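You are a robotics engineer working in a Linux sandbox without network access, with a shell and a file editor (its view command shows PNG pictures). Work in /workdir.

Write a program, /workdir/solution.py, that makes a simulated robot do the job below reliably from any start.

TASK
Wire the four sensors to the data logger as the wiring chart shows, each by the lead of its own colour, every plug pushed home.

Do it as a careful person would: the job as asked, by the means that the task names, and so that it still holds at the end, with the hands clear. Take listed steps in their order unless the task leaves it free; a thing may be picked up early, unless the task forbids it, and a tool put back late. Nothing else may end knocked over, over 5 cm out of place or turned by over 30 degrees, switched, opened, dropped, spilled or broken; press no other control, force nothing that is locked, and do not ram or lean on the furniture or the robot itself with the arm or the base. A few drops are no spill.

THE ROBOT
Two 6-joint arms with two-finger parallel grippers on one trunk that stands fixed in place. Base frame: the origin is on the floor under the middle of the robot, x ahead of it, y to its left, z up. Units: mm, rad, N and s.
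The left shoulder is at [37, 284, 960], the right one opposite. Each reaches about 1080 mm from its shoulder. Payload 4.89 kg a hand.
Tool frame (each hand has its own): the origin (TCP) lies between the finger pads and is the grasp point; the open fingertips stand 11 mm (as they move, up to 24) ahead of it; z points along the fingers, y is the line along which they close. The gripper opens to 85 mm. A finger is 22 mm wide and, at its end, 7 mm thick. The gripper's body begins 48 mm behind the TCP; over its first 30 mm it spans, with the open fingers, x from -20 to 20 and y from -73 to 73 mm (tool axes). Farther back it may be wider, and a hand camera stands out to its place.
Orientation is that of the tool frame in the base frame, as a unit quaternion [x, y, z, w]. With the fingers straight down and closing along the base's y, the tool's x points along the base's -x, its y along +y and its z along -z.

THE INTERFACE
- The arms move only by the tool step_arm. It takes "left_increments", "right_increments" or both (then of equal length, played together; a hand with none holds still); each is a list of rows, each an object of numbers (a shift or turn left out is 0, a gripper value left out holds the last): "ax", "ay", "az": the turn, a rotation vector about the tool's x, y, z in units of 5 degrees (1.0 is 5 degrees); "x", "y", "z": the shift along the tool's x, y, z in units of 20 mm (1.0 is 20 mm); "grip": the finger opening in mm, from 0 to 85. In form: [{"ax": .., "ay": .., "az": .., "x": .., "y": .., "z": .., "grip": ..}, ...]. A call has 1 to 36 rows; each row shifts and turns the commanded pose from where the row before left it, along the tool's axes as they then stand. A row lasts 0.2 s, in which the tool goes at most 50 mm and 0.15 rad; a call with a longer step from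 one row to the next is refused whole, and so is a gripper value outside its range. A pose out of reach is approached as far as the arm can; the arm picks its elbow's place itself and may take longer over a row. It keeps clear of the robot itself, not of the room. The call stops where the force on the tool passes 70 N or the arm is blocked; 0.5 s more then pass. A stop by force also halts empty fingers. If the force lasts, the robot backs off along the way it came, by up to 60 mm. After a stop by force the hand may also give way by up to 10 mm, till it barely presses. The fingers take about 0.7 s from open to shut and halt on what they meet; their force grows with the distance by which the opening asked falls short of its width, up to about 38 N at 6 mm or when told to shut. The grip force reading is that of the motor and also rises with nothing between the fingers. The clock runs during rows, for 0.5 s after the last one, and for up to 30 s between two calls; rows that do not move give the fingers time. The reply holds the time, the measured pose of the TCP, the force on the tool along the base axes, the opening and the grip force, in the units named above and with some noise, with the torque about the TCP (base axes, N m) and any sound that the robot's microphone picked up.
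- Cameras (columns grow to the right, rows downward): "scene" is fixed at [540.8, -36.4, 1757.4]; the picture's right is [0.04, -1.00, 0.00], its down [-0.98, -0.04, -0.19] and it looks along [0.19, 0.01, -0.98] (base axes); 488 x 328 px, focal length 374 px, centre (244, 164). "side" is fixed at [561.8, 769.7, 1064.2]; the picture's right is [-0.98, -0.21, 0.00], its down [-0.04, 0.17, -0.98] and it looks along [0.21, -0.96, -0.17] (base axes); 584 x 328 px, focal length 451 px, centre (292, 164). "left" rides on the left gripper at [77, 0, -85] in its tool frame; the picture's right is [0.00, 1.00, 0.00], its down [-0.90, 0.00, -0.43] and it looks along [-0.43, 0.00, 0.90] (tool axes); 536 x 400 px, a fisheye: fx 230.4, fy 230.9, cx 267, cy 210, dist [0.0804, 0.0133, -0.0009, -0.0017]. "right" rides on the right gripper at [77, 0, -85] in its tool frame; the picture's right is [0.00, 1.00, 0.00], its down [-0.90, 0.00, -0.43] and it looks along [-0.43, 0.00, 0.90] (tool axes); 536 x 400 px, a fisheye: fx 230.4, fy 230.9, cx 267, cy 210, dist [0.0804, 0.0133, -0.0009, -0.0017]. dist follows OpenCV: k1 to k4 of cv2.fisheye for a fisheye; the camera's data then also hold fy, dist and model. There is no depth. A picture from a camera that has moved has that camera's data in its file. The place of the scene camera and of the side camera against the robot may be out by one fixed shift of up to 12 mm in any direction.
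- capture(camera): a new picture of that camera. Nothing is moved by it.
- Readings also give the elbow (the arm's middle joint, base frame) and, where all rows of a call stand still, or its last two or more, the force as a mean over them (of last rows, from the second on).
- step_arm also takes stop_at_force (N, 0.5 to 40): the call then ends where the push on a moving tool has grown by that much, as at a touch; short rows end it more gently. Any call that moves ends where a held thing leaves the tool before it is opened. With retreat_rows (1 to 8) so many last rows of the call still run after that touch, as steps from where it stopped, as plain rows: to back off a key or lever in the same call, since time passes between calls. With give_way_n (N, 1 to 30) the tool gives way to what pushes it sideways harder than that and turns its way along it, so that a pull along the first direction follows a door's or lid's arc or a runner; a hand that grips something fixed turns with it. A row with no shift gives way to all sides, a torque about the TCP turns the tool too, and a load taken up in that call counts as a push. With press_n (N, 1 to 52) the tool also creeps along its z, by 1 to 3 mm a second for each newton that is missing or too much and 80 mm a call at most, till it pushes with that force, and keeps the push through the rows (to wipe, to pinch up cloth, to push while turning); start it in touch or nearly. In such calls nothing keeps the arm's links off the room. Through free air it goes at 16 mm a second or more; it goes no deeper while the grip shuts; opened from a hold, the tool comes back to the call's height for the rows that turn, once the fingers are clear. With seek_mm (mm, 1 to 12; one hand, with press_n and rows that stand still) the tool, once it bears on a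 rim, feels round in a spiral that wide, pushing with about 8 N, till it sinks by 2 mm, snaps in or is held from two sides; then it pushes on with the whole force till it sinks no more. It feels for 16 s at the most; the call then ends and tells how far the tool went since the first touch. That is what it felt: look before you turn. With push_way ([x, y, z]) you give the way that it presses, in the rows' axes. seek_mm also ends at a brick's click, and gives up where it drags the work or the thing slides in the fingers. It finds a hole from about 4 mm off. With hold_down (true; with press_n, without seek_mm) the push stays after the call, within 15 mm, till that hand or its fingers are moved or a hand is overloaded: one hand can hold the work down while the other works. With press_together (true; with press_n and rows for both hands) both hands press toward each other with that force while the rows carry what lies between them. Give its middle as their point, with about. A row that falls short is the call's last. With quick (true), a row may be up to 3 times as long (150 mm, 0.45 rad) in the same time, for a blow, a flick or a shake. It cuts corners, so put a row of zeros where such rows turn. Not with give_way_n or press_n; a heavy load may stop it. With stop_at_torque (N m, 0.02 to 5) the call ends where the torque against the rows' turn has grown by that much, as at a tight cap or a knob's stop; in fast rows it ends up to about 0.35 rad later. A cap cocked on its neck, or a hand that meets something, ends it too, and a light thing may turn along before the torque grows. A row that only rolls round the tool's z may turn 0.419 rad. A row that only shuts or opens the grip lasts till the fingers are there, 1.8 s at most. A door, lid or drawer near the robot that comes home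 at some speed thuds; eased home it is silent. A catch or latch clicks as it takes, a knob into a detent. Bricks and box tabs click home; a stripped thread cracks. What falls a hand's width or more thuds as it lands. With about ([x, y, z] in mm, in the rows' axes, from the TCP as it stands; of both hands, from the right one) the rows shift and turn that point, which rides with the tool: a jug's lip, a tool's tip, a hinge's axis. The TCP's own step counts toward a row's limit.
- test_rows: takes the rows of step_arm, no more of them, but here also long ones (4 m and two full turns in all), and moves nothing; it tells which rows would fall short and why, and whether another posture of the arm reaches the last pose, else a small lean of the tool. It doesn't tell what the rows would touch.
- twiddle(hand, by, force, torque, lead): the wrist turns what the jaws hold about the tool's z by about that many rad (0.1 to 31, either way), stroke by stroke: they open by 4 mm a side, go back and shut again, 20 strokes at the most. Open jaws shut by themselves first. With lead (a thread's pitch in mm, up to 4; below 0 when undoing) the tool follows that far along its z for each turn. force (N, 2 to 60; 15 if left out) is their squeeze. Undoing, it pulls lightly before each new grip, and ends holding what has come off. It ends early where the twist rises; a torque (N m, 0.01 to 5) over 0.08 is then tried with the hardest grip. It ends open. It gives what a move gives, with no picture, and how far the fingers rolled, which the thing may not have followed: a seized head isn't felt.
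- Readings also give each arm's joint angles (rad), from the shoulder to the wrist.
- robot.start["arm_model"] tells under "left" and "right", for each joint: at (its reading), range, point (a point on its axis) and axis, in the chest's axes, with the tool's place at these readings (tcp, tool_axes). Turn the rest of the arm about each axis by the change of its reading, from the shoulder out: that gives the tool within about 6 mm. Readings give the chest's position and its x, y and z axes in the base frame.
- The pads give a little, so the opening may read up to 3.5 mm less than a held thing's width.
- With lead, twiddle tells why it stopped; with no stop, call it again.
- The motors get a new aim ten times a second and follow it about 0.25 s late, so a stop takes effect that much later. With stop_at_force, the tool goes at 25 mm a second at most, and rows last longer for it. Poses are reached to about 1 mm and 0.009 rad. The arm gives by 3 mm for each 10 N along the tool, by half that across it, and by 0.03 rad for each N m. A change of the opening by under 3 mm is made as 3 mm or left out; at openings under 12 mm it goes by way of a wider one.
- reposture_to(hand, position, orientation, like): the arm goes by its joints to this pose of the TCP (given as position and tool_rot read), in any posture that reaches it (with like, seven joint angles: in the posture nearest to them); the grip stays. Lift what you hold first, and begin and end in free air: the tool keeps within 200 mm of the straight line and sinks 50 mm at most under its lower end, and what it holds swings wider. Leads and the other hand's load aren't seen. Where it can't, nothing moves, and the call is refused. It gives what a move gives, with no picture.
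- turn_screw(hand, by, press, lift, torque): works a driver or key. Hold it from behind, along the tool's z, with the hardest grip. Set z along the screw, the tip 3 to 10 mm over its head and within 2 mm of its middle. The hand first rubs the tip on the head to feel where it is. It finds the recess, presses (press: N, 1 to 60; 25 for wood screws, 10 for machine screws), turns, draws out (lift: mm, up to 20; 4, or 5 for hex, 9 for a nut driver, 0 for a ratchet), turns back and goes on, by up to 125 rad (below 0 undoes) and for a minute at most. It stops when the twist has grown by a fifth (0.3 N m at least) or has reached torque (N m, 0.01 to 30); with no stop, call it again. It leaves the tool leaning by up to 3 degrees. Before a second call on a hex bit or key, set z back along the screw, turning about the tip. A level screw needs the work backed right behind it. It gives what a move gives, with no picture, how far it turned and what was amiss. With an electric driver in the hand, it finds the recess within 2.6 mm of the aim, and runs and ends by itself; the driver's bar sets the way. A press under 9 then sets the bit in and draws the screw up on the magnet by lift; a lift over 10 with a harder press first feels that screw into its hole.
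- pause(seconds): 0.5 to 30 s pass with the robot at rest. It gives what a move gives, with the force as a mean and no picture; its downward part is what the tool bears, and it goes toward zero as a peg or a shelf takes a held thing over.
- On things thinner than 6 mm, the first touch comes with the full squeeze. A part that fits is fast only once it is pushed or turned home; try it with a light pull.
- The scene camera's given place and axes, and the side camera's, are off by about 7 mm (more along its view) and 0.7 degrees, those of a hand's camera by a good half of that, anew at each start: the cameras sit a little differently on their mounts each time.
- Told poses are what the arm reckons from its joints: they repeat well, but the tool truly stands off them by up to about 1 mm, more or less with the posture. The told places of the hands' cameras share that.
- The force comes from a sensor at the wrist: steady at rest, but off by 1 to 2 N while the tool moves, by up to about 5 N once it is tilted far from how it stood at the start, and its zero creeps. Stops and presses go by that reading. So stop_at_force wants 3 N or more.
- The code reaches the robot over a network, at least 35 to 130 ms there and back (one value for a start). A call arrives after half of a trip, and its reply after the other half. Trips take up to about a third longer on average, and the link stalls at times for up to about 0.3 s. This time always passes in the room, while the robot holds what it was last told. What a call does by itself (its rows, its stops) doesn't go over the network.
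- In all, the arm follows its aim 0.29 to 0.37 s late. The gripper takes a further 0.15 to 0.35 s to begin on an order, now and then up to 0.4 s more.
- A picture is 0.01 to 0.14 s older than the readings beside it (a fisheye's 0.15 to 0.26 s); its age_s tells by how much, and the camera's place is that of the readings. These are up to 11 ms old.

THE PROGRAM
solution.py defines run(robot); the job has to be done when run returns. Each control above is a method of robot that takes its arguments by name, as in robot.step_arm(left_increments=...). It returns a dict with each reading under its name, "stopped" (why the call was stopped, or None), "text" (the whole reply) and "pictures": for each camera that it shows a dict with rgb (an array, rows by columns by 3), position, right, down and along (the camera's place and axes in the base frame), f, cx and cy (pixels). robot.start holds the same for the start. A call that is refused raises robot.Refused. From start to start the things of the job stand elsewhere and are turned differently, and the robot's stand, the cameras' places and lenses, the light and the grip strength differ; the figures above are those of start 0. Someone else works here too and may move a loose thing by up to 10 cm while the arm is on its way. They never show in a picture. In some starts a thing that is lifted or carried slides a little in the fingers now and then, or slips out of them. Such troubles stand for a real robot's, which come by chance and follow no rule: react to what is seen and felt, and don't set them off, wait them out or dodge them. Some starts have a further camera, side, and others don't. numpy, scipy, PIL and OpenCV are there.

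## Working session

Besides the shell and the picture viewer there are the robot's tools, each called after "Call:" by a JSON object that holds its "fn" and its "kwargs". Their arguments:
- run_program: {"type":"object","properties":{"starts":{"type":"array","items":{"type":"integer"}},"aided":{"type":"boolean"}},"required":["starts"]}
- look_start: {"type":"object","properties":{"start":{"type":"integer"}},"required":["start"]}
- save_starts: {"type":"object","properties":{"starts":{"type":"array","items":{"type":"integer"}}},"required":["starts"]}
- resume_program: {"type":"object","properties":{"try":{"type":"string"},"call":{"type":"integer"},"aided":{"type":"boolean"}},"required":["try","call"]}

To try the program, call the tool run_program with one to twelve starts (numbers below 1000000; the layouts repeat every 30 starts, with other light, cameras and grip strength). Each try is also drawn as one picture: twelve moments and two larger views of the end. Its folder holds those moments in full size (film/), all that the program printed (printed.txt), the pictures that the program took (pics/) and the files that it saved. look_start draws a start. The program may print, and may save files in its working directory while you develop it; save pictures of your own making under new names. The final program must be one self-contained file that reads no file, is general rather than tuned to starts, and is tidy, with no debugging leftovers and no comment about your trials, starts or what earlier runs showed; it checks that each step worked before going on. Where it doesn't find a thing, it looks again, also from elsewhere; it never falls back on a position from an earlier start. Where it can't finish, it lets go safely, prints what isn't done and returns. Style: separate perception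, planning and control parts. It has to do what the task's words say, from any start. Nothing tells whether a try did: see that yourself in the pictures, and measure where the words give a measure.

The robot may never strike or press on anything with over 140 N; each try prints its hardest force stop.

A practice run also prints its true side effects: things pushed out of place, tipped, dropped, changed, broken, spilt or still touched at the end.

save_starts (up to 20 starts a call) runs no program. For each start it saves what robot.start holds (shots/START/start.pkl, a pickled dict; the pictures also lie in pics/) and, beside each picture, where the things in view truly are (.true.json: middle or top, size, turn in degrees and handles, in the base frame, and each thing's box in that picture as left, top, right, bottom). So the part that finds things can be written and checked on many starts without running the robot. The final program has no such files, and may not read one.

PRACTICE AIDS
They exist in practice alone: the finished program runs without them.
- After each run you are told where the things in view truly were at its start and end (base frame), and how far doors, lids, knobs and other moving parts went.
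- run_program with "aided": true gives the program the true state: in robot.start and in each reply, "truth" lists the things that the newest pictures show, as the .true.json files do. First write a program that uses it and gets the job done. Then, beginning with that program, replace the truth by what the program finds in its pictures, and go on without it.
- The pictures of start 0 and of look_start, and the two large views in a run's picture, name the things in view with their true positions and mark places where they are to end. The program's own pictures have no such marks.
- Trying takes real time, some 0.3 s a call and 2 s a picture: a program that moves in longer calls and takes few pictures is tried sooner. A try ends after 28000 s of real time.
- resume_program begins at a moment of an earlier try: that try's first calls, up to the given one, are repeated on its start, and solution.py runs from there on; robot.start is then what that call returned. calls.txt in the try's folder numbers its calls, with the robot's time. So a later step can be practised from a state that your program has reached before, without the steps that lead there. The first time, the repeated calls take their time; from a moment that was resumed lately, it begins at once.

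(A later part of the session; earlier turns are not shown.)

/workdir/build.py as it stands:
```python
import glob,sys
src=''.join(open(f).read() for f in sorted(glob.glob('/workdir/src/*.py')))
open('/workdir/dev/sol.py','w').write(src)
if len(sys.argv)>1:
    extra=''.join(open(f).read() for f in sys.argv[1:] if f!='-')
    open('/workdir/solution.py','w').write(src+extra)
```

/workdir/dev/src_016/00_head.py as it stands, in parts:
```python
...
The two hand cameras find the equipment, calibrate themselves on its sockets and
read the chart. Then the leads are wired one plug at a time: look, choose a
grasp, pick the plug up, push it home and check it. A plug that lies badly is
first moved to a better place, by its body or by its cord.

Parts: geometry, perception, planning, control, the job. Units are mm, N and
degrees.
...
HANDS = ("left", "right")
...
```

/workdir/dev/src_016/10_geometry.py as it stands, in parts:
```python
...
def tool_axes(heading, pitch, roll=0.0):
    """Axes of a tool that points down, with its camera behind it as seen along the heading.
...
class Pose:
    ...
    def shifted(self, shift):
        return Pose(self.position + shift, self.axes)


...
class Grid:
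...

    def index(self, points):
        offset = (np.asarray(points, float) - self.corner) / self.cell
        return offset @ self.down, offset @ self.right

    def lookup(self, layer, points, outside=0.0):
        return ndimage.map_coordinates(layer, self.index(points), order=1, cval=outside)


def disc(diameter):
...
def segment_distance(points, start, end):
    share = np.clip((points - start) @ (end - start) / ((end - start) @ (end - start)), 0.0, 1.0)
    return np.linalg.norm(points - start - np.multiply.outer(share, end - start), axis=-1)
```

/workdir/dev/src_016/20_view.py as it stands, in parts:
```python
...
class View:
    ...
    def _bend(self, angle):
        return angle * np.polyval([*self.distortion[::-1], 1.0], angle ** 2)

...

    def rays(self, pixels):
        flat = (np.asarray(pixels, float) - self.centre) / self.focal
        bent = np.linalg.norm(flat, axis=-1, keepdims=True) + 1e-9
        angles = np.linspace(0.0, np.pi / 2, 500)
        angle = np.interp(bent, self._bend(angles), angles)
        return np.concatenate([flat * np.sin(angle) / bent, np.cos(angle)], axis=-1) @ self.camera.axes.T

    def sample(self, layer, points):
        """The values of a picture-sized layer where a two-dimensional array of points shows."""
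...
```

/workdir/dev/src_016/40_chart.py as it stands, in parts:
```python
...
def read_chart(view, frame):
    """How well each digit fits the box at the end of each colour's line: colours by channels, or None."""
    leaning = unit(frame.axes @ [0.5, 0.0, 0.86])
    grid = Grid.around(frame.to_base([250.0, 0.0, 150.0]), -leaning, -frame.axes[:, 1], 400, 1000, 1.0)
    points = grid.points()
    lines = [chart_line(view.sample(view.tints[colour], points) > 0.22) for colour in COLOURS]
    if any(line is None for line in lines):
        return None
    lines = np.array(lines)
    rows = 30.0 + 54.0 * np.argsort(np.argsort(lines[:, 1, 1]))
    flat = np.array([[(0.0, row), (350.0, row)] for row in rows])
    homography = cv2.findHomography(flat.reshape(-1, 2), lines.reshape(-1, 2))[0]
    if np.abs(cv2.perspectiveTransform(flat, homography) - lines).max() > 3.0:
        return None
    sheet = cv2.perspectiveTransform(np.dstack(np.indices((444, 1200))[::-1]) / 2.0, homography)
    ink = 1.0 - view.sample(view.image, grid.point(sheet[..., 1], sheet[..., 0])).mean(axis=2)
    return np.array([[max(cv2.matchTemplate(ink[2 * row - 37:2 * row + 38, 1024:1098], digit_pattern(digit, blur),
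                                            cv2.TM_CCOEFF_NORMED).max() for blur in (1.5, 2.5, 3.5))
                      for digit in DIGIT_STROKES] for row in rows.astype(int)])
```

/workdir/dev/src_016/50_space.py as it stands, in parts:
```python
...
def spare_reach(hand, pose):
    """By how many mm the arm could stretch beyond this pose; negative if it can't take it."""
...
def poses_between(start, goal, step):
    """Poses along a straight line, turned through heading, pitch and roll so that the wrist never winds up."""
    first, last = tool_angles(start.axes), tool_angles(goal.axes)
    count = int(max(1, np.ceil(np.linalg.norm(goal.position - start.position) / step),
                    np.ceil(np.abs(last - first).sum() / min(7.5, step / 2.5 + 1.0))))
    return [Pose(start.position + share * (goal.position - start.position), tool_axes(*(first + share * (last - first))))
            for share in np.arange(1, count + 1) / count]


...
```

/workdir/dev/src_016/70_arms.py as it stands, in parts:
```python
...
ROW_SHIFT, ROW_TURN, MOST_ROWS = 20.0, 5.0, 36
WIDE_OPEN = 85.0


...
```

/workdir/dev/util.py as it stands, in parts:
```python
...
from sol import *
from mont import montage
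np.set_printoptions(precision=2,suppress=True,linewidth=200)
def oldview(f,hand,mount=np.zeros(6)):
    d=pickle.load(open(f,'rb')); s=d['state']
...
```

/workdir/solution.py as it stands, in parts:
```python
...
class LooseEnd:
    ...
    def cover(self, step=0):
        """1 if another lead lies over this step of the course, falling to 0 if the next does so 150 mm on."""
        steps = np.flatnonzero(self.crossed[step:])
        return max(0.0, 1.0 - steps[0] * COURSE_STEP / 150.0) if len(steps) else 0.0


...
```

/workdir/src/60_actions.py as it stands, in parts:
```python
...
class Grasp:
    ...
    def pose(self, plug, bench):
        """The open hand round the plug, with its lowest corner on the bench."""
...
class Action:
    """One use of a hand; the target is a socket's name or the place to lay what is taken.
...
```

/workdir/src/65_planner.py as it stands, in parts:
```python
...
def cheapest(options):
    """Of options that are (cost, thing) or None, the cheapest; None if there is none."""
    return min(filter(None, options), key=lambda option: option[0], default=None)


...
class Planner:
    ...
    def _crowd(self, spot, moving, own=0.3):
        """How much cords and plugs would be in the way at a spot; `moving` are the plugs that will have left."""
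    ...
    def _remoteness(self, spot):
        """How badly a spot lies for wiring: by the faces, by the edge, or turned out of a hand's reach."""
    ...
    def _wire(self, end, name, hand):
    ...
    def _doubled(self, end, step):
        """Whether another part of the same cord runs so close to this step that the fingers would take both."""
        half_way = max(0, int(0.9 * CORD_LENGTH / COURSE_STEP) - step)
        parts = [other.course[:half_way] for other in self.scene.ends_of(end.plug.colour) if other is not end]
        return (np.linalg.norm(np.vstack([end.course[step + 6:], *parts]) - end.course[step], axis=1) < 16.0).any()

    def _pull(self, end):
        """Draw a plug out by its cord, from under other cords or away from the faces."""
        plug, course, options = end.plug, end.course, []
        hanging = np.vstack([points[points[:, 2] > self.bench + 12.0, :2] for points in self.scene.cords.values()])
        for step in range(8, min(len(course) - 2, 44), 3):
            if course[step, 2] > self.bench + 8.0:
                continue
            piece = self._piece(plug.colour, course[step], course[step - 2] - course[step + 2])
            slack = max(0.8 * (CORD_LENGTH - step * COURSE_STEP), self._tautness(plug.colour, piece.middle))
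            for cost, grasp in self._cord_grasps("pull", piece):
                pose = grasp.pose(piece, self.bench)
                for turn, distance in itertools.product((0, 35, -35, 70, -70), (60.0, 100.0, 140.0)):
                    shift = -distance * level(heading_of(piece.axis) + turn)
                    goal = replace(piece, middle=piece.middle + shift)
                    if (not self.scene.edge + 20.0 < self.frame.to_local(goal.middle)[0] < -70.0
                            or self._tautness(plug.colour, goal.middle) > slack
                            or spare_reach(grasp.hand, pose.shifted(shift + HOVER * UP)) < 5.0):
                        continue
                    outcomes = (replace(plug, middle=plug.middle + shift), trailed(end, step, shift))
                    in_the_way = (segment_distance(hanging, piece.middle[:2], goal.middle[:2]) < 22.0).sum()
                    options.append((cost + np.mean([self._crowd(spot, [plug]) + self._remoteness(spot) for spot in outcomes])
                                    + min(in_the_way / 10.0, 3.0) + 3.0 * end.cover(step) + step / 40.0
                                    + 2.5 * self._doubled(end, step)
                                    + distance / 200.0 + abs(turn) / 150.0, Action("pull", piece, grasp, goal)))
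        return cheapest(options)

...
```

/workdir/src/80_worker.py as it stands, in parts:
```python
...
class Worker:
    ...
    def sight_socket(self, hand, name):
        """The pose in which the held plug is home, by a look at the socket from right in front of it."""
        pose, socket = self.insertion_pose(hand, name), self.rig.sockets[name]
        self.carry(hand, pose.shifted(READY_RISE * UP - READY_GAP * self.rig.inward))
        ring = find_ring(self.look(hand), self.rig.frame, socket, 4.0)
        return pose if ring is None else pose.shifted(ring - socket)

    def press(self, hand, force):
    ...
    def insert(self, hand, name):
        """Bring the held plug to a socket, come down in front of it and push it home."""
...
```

Call:
{"fn": "run_program", "kwargs": {"starts": [213,224,233,235,238,241], "aided": true}}

```text
start 213: the program ran to its end; ended at 1346 s after 468 calls; force stops 0; side effects: none; picture: runs/018_start213/film.png
truly, at the start (base frame, mm): red lead middle [660.0, -127.0, 743.0]; red plug middle [659.0, -10.0, 747.0], turned -4.0 degrees; red plug middle [700.0, -17.0, 747.0], turned 170.0 degrees; yellow lead middle [821.0, 254.0, 743.0]; yellow plug middle [782.0, 145.0, 747.0], turned -14.0 degrees; yellow plug middle [822.0, 134.0, 747.0], turned 163.0 degrees; blue lead middle [709.0, 313.0, 743.0]; blue plug middle [668.0, 202.0, 747.0], turned -9.0 degrees; blue plug middle [709.0, 195.0, 747.0], turned 169.0 degrees; green lead middle [817.0, -114.0, 743.0]; green plug middle [766.0, -19.0, 747.0], turned -147.0 degrees; green plug middle [800.0, 5.0, 747.0], turned -146.0 degrees; sieve lid middle [710.0, 495.0, 754.0], turned -90.0 degrees; black sieve middle [825.0, 495.0, 756.0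], turned -110.0 degrees; teal sieve middle [705.0, 610.0, 756.0], turned -98.0 degrees; cell head middle [800.0, -450.0, 765.0], turned -90.0 degrees
truly, at the end (base frame, mm): red lead middle [753.0, 154.0, 773.0]; red plug middle [835.0, 8.0, 785.0], turned 90.0 degrees; red plug middle [835.0, 293.0, 785.0], turned 91.0 degrees; yellow lead middle [727.0, 135.0, 761.0]; yellow plug middle [835.0, 110.0, 785.0], turned 91.0 degrees; yellow plug middle [835.0, 199.0, 785.0], turned 90.0 degrees; blue lead middle [726.0, -113.0, 765.0]; blue plug middle [835.0, -149.0, 785.0], turned 92.0 degrees; blue plug middle [835.0, -60.0, 785.0], turned 90.0 degrees; green lead middle [758.0, -100.0, 779.0]; green plug middle [834.0, -243.0, 785.0], turned 43.0 degrees; green plug middle [835.0, 42.0, 785.0], turned 90.0 degrees; sieve lid middle [710.0, 495.0, 754.0], turned -90.0 degrees; bleed cap middle [690.0, -535.0, 752.0], turned -90.0 degrees; sheathed clay specimen middle [710.0, -605.0, 778.0], turned -90.0 degrees; cell head middle [800.0, -450.0, 765.0], turned -90.0 degrees
All four sensors are wired.

start 224: the program ran to its end; ended at 1554 s after 534 calls; force stops 0; side effects: none; picture: runs/018_start224/film.png
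truly, at the start (base frame, mm): red lead middle [678.0, -50.0, 741.0]; red plug middle [712.0, 63.0, 746.0], turned -28.0 degrees; red plug middle [749.0, 43.0, 746.0], turned -28.0 degrees; yellow lead middle [814.0, 263.0, 743.0]; yellow plug middle [821.0, 145.0, 747.0], turned 14.0 degrees; yellow plug middle [862.0, 155.0, 747.0], turned -175.0 degrees; blue lead middle [669.0, 294.0, 740.0]; blue plug middle [694.0, 178.0, 746.0], turned -156.0 degrees; blue plug middle [733.0, 195.0, 746.0], turned -156.0 degrees; green lead middle [764.0, -129.0, 743.0]; green plug middle [816.0, -24.0, 747.0], turned -22.0 degrees; green plug middle [850.0, -49.0, 747.0], turned 142.0 degrees; sieve lid middle [760.0, 545.0, 754.0], turned -90.0 degrees
truly, at the end (base frame, mm): red lead middle [801.0, 201.0, 766.0]; red plug middle [885.0, 342.0, 785.0], turned -90.0 degrees; red plug middle [885.0, 58.0, 785.0], turned 87.0 degrees; yellow lead middle [775.0, 210.0, 757.0]; yellow plug middle [885.0, 160.0, 785.0], turned 148.0 degrees; yellow plug middle [885.0, 249.0, 785.0], turned 94.0 degrees; blue lead middle [784.0, -82.0, 767.0]; blue plug middle [885.0, -10.0, 785.0], turned -91.0 degrees; blue plug middle [885.0, -99.0, 785.0], turned 90.0 degrees; green lead middle [804.0, -49.0, 761.0]; green plug middle [885.0, 91.0, 785.0], turned 6.0 degrees; green plug middle [885.0, -193.0, 785.0], turned 89.0 degrees; bleed cap middle [740.0, -485.0, 752.0], turned -90.0 degrees; sheathed clay specimen middle [760.0, -555.0, 778.0], turned -90.0 degrees; sieve lid middle [760.0, 545.0, 754.0], turned -90.0 degrees; cell head middle [850.0, -400.0, 765.0], turned -90.0 degrees
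All four sensors are wired.

start 233: the program ran to its end; ended at 1387 s after 479 calls; force stops 0; side effects: none; picture: runs/018_start233/film.png
truly, at the start (base frame, mm): red lead middle [618.0, -255.0, 740.0]; red plug middle [653.0, -142.0, 746.0], turned -29.0 degrees; red plug middle [690.0, -163.0, 746.0], turned -30.0 degrees; yellow lead middle [705.0, 217.0, 743.0]; yellow plug middle [754.0, 110.0, 747.0], turned 35.0 degrees; yellow plug middle [789.0, 134.0, 747.0], turned -154.0 degrees; blue lead middle [653.0, 72.0, 743.0]; blue plug middle [696.0, -37.0, 747.0], turned 36.0 degrees; blue plug middle [732.0, -15.0, 747.0], turned -149.0 degrees; green lead middle [772.0, -279.0, 743.0]; green plug middle [770.0, -161.0, 747.0], turned 6.0 degrees; green plug middle [812.0, -168.0, 747.0], turned 170.0 degrees
truly, at the end (base frame, mm): red lead middle [759.0, 101.0, 770.0]; red plug middle [835.0, -42.0, 785.0], turned -90.0 degrees; red plug middle [835.0, 243.0, 785.0], turned 89.0 degrees; yellow lead middle [727.0, 96.0, 758.0]; yellow plug middle [835.0, 60.0, 785.0], turned 92.0 degrees; yellow plug middle [834.0, 149.0, 784.0], turned 88.0 degrees; blue lead middle [725.0, -145.0, 761.0]; blue plug middle [835.0, -199.0, 785.0], turned 106.0 degrees; blue plug middle [835.0, -110.0, 785.0], turned -93.0 degrees; green lead middle [753.0, -148.0, 764.0]; green plug middle [835.0, -8.0, 785.0], turned 108.0 degrees; green plug middle [835.0, -293.0, 785.0], turned 89.0 degrees; sieve lid middle [710.0, 445.0, 754.0], turned -90.0 degrees; teal sieve middle [705.0, 560.0, 756.0], turned -98.0 degrees; bleed cap middle [690.0, -585.0, 752.0], turned -90.0 degrees; cell head middle [800.0, -500.0, 765.0], turned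 -90.0 degrees
All four sensors are wired.

start 235: the program ran to its end; ended at 1287 s after 449 calls; force stops 0; side effects: none; picture: runs/018_start235/film.png
truly, at the start (base frame, mm): red lead middle [626.0, -262.0, 742.0]; red plug middle [643.0, -145.0, 746.0], turned -19.0 degrees; red plug middle [683.0, -159.0, 746.0], turned -20.0 degrees; yellow lead middle [817.0, 239.0, 743.0]; yellow plug middle [765.0, 135.0, 747.0], turned -18.0 degrees; yellow plug middle [805.0, 121.0, 747.0], turned 158.0 degrees; blue lead middle [651.0, 109.0, 743.0]; blue plug middle [649.0, -8.0, 747.0], turned 10.0 degrees; blue plug middle [690.0, -2.0, 747.0], turned -172.0 degrees; green lead middle [708.0, -220.0, 743.0]; green plug middle [731.0, -105.0, 747.0], turned -2.0 degrees; green plug middle [770.0, -120.0, 747.0], turned 157.0 degrees
truly, at the end (base frame, mm): red lead middle [751.0, 98.0, 769.0]; red plug middle [835.0, 243.0, 785.0], turned -90.0 degrees; red plug middle [835.0, -42.0, 785.0], turned -91.0 degrees; yellow lead middle [724.0, 99.0, 760.0]; yellow plug middle [835.0, 60.0, 785.0], turned 91.0 degrees; yellow plug middle [835.0, 149.0, 785.0], turned 92.0 degrees; blue lead middle [726.0, -160.0, 762.0]; blue plug middle [835.0, -199.0, 785.0], turned 90.0 degrees; blue plug middle [834.0, -110.0, 786.0], turned 88.0 degrees; green lead middle [753.0, -149.0, 761.0]; green plug middle [835.0, -9.0, 785.0], turned -81.0 degrees; green plug middle [835.0, -293.0, 785.0], turned 89.0 degrees; sieve lid middle [710.0, 445.0, 754.0], turned -90.0 degrees; teal sieve middle [705.0, 560.0, 756.0], turned -98.0 degrees; bleed cap middle [690.0, -585.0, 752.0], turned -90.0 degrees; cell head middle [800.0, -500.0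, 765.0], turned -90.0 degrees
All four sensors are wired.

start 238: the program ran to its end; ended at 1532 s after 513 calls; force stops 0; side effects: none; picture: runs/018_start238/film.png
truly, at the start (base frame, mm): red lead middle [646.0, -239.0, 743.0]; red plug middle [657.0, -122.0, 747.0], turned -13.0 degrees; red plug middle [697.0, -133.0, 747.0], turned 164.0 degrees; yellow lead middle [811.0, 203.0, 743.0]; yellow plug middle [764.0, 95.0, 747.0], turned -13.0 degrees; yellow plug middle [805.0, 85.0, 747.0], turned 158.0 degrees; blue lead middle [737.0, 125.0, 743.0]; blue plug middle [699.0, 13.0, 747.0], turned -7.0 degrees; blue plug middle [741.0, 7.0, 747.0], turned 170.0 degrees; green lead middle [730.0, -235.0, 743.0]; green plug middle [762.0, -122.0, 747.0], turned -12.0 degrees; green plug middle [800.0, -141.0, 747.0], turned 153.0 degrees; sieve lid middle [710.0, 445.0, 754.0], turned -90.0 degrees
truly, at the end (base frame, mm): red lead middle [757.0, 101.0, 775.0]; red plug middle [835.0, -42.0, 785.0], turned 89.0 degrees; red plug middle [835.0, 243.0, 785.0], turned 88.0 degrees; yellow lead middle [725.0, 118.0, 760.0]; yellow plug middle [835.0, 60.0, 785.0], turned -91.0 degrees; yellow plug middle [835.0, 149.0, 785.0], turned 91.0 degrees; blue lead middle [723.0, -157.0, 761.0]; blue plug middle [835.0, -199.0, 785.0], turned -93.0 degrees; blue plug middle [835.0, -110.0, 785.0], turned 93.0 degrees; green lead middle [754.0, -155.0, 760.0]; green plug middle [834.0, -9.0, 784.0], turned -85.0 degrees; green plug middle [835.0, -293.0, 785.0], turned 87.0 degrees; sieve lid middle [710.0, 445.0, 754.0], turned -90.0 degrees; teal sieve middle [705.0, 560.0, 756.0], turned -98.0 degrees; bleed cap middle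 [690.0, -585.0, 752.0], turned -90.0 degrees; cell head middle [800.0, -500.0, 765.0], turned -90.0 degrees
All four sensors are wired.

start 241: the program ran to its end; ended at 1273 s after 437 calls; force stops 0; side effects: none; picture: runs/018_start241/film.png
truly, at the start (base frame, mm): red lead middle [696.0, -238.0, 744.0]; red plug middle [646.0, -133.0, 747.0], turned -168.0 degrees; red plug middle [687.0, -120.0, 747.0], turned -167.0 degrees; yellow lead middle [804.0, 141.0, 743.0]; yellow plug middle [739.0, 42.0, 747.0], turned -22.0 degrees; yellow plug middle [778.0, 26.0, 747.0], turned 149.0 degrees; blue lead middle [666.0, 264.0, 743.0]; blue plug middle [674.0, 147.0, 747.0], turned 15.0 degrees; blue plug middle [714.0, 157.0, 747.0], turned -167.0 degrees; green lead middle [750.0, -253.0, 744.0]; green plug middle [788.0, -140.0, 747.0], turned 154.0 degrees; green plug middle [821.0, -161.0, 747.0], turned 150.0 degrees
truly, at the end (base frame, mm): red lead middle [760.0, 102.0, 773.0]; red plug middle [835.0, -42.0, 785.0], turned -90.0 degrees; red plug middle [835.0, 243.0, 785.0], turned 90.0 degrees; yellow lead middle [724.0, 101.0, 759.0]; yellow plug middle [835.0, 60.0, 785.0], turned 149.0 degrees; yellow plug middle [835.0, 149.0, 785.0], turned 84.0 degrees; blue lead middle [723.0, -156.0, 760.0]; blue plug middle [834.0, -199.0, 785.0], turned -95.0 degrees; blue plug middle [835.0, -111.0, 785.0], turned 92.0 degrees; green lead middle [780.0, -161.0, 771.0]; green plug middle [835.0, -9.0, 785.0], turned 90.0 degrees; green plug middle [835.0, -293.0, 785.0], turned 89.0 degrees; sieve lid middle [710.0, 445.0, 754.0], turned -90.0 degrees; teal sieve middle [705.0, 560.0, 756.0], turned -98.0 degrees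; bleed cap middle [690.0, -585.0, 752.0], turned -90.0 degrees; cell head middle [800.0, -500.0, 765.0], turned -90.0 degrees
All four sensors are wired.
```

```bash
cd /workdir; python3 dev/brief.py '018_*'
```

```text
== 018_start213 14 actions 1323.6 s
  v27 wire b[-156 27] h45 (L,20,0,0,27) 6 FAULT dropedge !! injected drop closer
  v40 rewire b[-15 -174 44] h0 (L,20,0,0,22) blue aloft b[-91 1]  HEARD  pop
  v60 wire y[-172 242] h56 (L,20,0,0,27) yellow FAULT dropedge !! injected drop
  v72 wire r[-192 -33] h70 (L,20,0,0,27) red aloft r[-78 1] FAULT dropbox !! injected drop closer
  v92 pull g[-195 -298 2] h136 (L,10,0,180,24,0) g[-141 -271 2] h136  !! the lead is not where it was
  v97 move g[-163 -73] h63 (L,30,-9,-24,31) g[-175 -30] h90 
== 018_start224 14 actions 1529.5 s
  v43 wire b[-162 76] h61 (R,20,0,0,27) blue FAULT dropedge HEARD  thud !! injected drop closer
  v56 rewire b[-15 -85 45] h-0 (R,20,0,0,22) 6 aloft b[-106 -220]  HEARD  pop
  v62 wire b[-179 -225] h-108 (R,20,0,0,27) blue FAULT dropedge !! injected drop closer
  v75 wire y[-79 70] h-75 (L,20,0,0,27) 1 aloft y[-106 220] closer
  v90 wire y[-162 247] h58 (L,20,0,0,27) yellow FAULT dropbox2 !! injected drop closer
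  v103 wire y[-19 117] h-42 (L,25,0,12,25) yellow {stop carry_over} !! a move was stopped (stopped in row 2 (left hand): the force on closer
  v116 rewire b[-15 -85 45] h-0 (R,20,0,0,22) 6 aloft b[-106 -220]  HEARD  pop
== 018_start233 14 actions 1361.6 s
  v29 wire y[-162 243] h58 (L,20,0,0,27) yellow FAULT dropbox2 !! injected drop
  v34 wire y[-19 123] h-43 (R,25,0,12,25) yellow FAULT dropbox !! injected drop closer
  v47 move y[-5 134] h153 (R,30,0,204,31,9) y[-125 -90] h-60 
  v52 move y[-85 -4] h68 (R,10,0,180,20,9) y[-125 -90] h-60 
  v57 wire y[-104 -87 11] h-134 t-24 (L,15,6,0,20) yellow FAULT dropedge !! injected drop closer
  v70 rewire y[-15 85 45] h0 (L,20,0,0,22) 1 aloft y[-106 220]  HEARD  pop
== 018_start235 13 actions 1265.0 s
  v41 wire g[-114 -140] h-39 (R,20,0,0,27) green ring None
  v69 wire b[-158 -7] h46 (L,20,0,0,27) 6 FAULT dropedge !! injected drop closer
  v82 rewire b[-15 -173 45] h-0 (R,20,0,0,22) blue aloft b[-78 -7]  HEARD  pop
  v88 wire b[-130 -30] h19 (R,20,0,0,27) 6 FAULT dropedge HEARD  thud !! injected drop closer
  v101 rewire b[-15 -173 45] h-0 (R,20,0,0,22) blue aloft b[-78 -7]  HEARD  pop
  v107 wire b[-134 -29] h20 (L,20,0,0,27) 6 FAULT dropbox HEARD  thud !! injected drop
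== 018_start238 15 actions 1507.7 s
  v27 wire g[-113 -142 9] h-37 t-8 (R,20,0,0,27) green FAULT dropbox2 !! injected drop
  v32 pull g[-61 -108 2] h37 (R,10,0,0,24,0) g[-141 -168 2] h37  closer
  v45 wire g[-62 -116] h-11 (R,20,0,0,27) green FAULT dropedge !! injected drop closer
  v58 rewire g[-15 17 45] h-0 (R,20,0,0,22) 3 aloft g[-76 -118]  HEARD  pop
  v64 wire g[-126 -126] h-44 (R,20,0,0,27) green FAULT dropedge !! injected drop closer
  v77 rewire g[-15 17 45] h-0 (R,20,0,0,22) 3 aloft g[-61 -118]  HEARD  pop
  v118 pull r[-217 -172 2] h74 (R,10,0,0,24,0) r[-172 -304 2] h74 
== 018_start241 13 actions 1251.4 s
  v27 wire g[-116 -136] h-40 (R,20,6,0,20) green FAULT dropedge !! injected drop closer
  v40 rewire g[-15 17 45] h0 (R,20,0,0,22) 3 aloft g[-106 -158]  HEARD  pop
  v46 wire g[-163 -151] h-74 (R,20,6,0,27) green FAULT dropbox HEARD  thud !! injected drop
  v65 clear b[-135 181] h-75 (L,20,0,0,27) b[-150 30] h-90 
  v70 wire y[-64 149] h17 (L,20,6,0,27) yellow FAULT dropbox2 !! injected drop
```

```bash
cd /workdir; python3 build.py; python3 -m pyflakes dev/sol.py 2>&1 | head; awk 'length>120 {print FILENAME": "FNR": "length": "$0}' src/*.py; python3 - <<'E'
import ast,re,collections
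s=open('/workdir/dev/sol.py').read(); t=ast.parse(s)
names=set()
for n in ast.walk(t):
    if isinstance(n,(ast.FunctionDef,ast.ClassDef)): names.add(n.name)
for n in t.body:
    if isinstance(n,ast.Assign):
        for x in ast.walk(n.targets[0]):
            if isinstance(x,ast.Name): names.add(x.id)
for n in sorted(names):
    if len(re.findall(r'\b'+n+r'\b',s))<2: print('unused',n)
for n in ast.walk(t):
    if isinstance(n,ast.FunctionDef):
        used={x.id for x in ast.walk(n) if isinstance(x,ast.Name) and isinstance(x.ctx,ast.Load)}
        for a in n.args.args:
            if a.arg not in used and a.arg!='self': print('arg',n.name,a.arg)
        for x in ast.walk(n):
            if isinstance(x,ast.Name) and isinstance(x.ctx,ast.Store) and x.id not in used and x.id!='_': print('var',n.name,x.id)
E
python3 --version
```

```text
python3.13: No module named pyflakes
src/50_space.py: 77: 121:     return [Pose(start.position + share * (goal.position - start.position), tool_axes(*(first + share * (last - first))))
src/60_actions.py: 101: 121:     top = next((pose for pose in [upright] + poses_between(upright, goal, 25.0) if spare_reach(hand, pose) > 10.0), goal)
src/65_planner.py: 184: 124:         """A place over the bench's edge, abreast of a plug but away from the other hand, from which its lead hangs free."""
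src/65_planner.py: 241: 123:         if option := cheapest(self._wire(end, name, hand) for end in ends for name in self.open[colour] for hand in HANDS):
src/65_planner.py: 343: 125:                     options.append((cost + np.mean([self._crowd(spot, [plug]) + self._remoteness(spot) for spot in outcomes])
unused WIDE_OPEN
unused lookup
unused rays
Python 3.13.15
```

```bash
cd /workdir; grep -n "\.index(" src/*.py; python3 - <<'E'
import sys; sys.path.insert(0,'dev'); from ed import sub
sub('70_arms.py','WIDE_OPEN = 85.0\n','')
sub('10_geometry.py','''
    def index(self, points):
        offset = (np.asarray(points, float) - self.corner) / self.cell
        return offset @ self.down, offset @ self.right

    def lookup(self, layer, points, outside=0.0):
        return ndimage.map_coordinates(layer, self.index(points), order=1, cval=outside)
''','')
sub('20_view.py','''    def rays(self, pixels):
        flat = (np.asarray(pixels, float) - self.centre) / self.focal
        bent = np.linalg.norm(flat, axis=-1, keepdims=True) + 1e-9
        angles = np.linspace(0.0, np.pi / 2, 500)
        angle = np.interp(bent, self._bend(angles), angles)
        return np.concatenate([flat * np.sin(angle) / bent, np.cos(angle)], axis=-1) @ self.camera.axes.T

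''','')
sub('50_space.py','''    count = int(max(1, np.ceil(np.linalg.norm(goal.position - start.position) / step),
                    np.ceil(np.abs(last - first).sum() / min(7.5, step / 2.5 + 1.0))))
    return [Pose(start.position + share * (goal.position - start.position), tool_axes(*(first + share * (last - first))))
            for share in np.arange(1, count + 1) / count]
''','''    shift, turn = goal.position - start.position, last - first
    count = int(np.ceil(max(1.0, np.linalg.norm(shift) / step, np.abs(turn).sum() / min(7.5, step / 2.5 + 1.0))))
    return [Pose(start.position + share * shift, tool_axes(*(first + share * turn)))
            for share in np.arange(1, count + 1) / count]
''')
sub('60_actions.py','''    top = next((pose for pose in [upright] + poses_between(upright, goal, 25.0) if spare_reach(hand, pose) > 10.0), goal)
''','''    tops = [upright] + poses_between(upright, goal, 25.0)
    top = next((pose for pose in tops if spare_reach(hand, pose) > 10.0), goal)
''')
sub('65_planner.py','''"""A place over the bench's edge, abreast of a plug but away from the other hand, from which its lead hangs free."""''','''"""A place over the bench's edge, abreast of a plug but clear of the other hand, where its lead hangs free."""''')
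sub('65_planner.py','''        if option := cheapest(self._wire(end, name, hand) for end in ends for name in self.open[colour] for hand in HANDS):
''','''        if option := cheapest(self._wire(*choice) for choice in itertools.product(ends, self.open[colour], HANDS)):
''')
sub('65_planner.py','''                    in_the_way = (segment_distance(hanging, piece.middle[:2], goal.middle[:2]) < 22.0).sum()
                    options.append((cost + np.mean([self._crowd(spot, [plug]) + self._remoteness(spot) for spot in outcomes])
                                    + min(in_the_way / 10.0, 3.0) + 3.0 * end.cover(step) + step / 40.0
                                    + 2.5 * self._doubled(end, step)
                                    + distance / 200.0 + abs(turn) / 150.0, Action("pull", piece, grasp, goal)))
''','''                    result = np.mean([self._crowd(spot, [plug]) + self._remoteness(spot) for spot in outcomes])
                    in_the_way = (segment_distance(hanging, piece.middle[:2], goal.middle[:2]) < 22.0).sum()
                    risk = min(in_the_way / 10.0, 3.0) + 3.0 * end.cover(step) + 2.5 * self._doubled(end, step)
                    effort = step / 40.0 + distance / 200.0 + abs(turn) / 150.0
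                    options.append((cost + result + risk + effort, Action("pull", piece, grasp, goal)))
''')
sub('80_worker.py','''        return pose if ring is None else pose.shifted(ring - socket)
''','''        return pose if ring is None or np.linalg.norm(ring - socket) > 3.0 else pose.shifted(ring - socket)
''')
sub('40_chart.py','''    if np.abs(cv2.perspectiveTransform(flat, homography) - lines).max() > 3.0:''','''    if homography is None or np.abs(cv2.perspectiveTransform(flat, homography) - lines).max() > 3.0:''')
sub('00_head.py','''read the chart. Then the leads are wired one plug at a time: look, choose a
grasp, pick the plug up, push it home and check it. A plug that lies badly is
first moved to a better place, by its body or by its cord.
''','''read the chart. Then the leads are wired one plug at a time: look, choose a
grasp, pick the plug up, push it home until it clicks and look again. A lead is
lifted whole by its first plug, so that its second one can be set down on a
free spot. A plug that lies badly is first moved, by its body or by its cord.
''')
s=open('dev/util.py').read()
s=s.replace("from mont import montage\n","from mont import montage\nGrid.index=lambda s,p:(lambda o:(o@s.down,o@s.right))((np.asarray(p,float)-s.corner)/s.cell)\n")
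open('dev/util.py','w').write(s)
E
python3 build.py -; awk 'length>120 {print FILENAME": "FNR": "length": "$0}' src/*.py; cd dev; python3 pl.py 016_start220:51 014_start175:20 012_start153:71 014_start176:20; cd ..; grep -n "truth\|open(\|pickle\|print\|time\b" solution.py
```

```text
src/10_geometry.py:80:        return ndimage.map_coordinates(layer, self.index(points), order=1, cval=outside)
src/75_inspect.py:19:    return HANDS[1 - HANDS.index(hand)]
016_start220:51 0.3s {'r': 10.6, 'y': 9.9, 'g': 0.0, 'b': 6.0} ('rewire', 'g[-15.  17.  45.] h-0', ('right', 20.0, 0.0, 0.0, 22.0, -3.0), 3, 'g[-106. -138.  467.] h35')
014_start175:20 1.7s {'r': 9.9, 'y': 6.0, 'g': 6.0, 'b': 13.8} ('wire', 'y[-86. 160.   7.] h-107', ('left', 20.0, 0.0, 0.0, 27.0, -3.0), 1, 'y[-91. 220. 467.] h-35')
012_start153:71 0.6s {'g': 0.0} ('move', 'g[-165. -183.    7.] h-40', ('right', 20.0, 0.0, 168.0, 25.0, 9.0), 'g[-150. -240.    7.] h-60', None)
014_start176:20 1.0s {'r': 9.9, 'y': 6.0, 'g': 7.4, 'b': 10.6} ('wire', 'y[-104.   20.    7.] h-87', ('left', 20.0, 0.0, 0.0, 27.0, -3.0), 1, 'y[-76. 220. 467.] h-35')
4:read the chart. Then the leads are wired one plug at a time: look, choose a
1638:        """Further pictures, by one hand at a time."""
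1946:        print(f"Nothing is wired: {trouble}.")
1952:        print(f"Stopped: {trouble}.")
1958:    print("Not done: " + "; ".join(undone) + "." if undone else "All four sensors are wired.")
```

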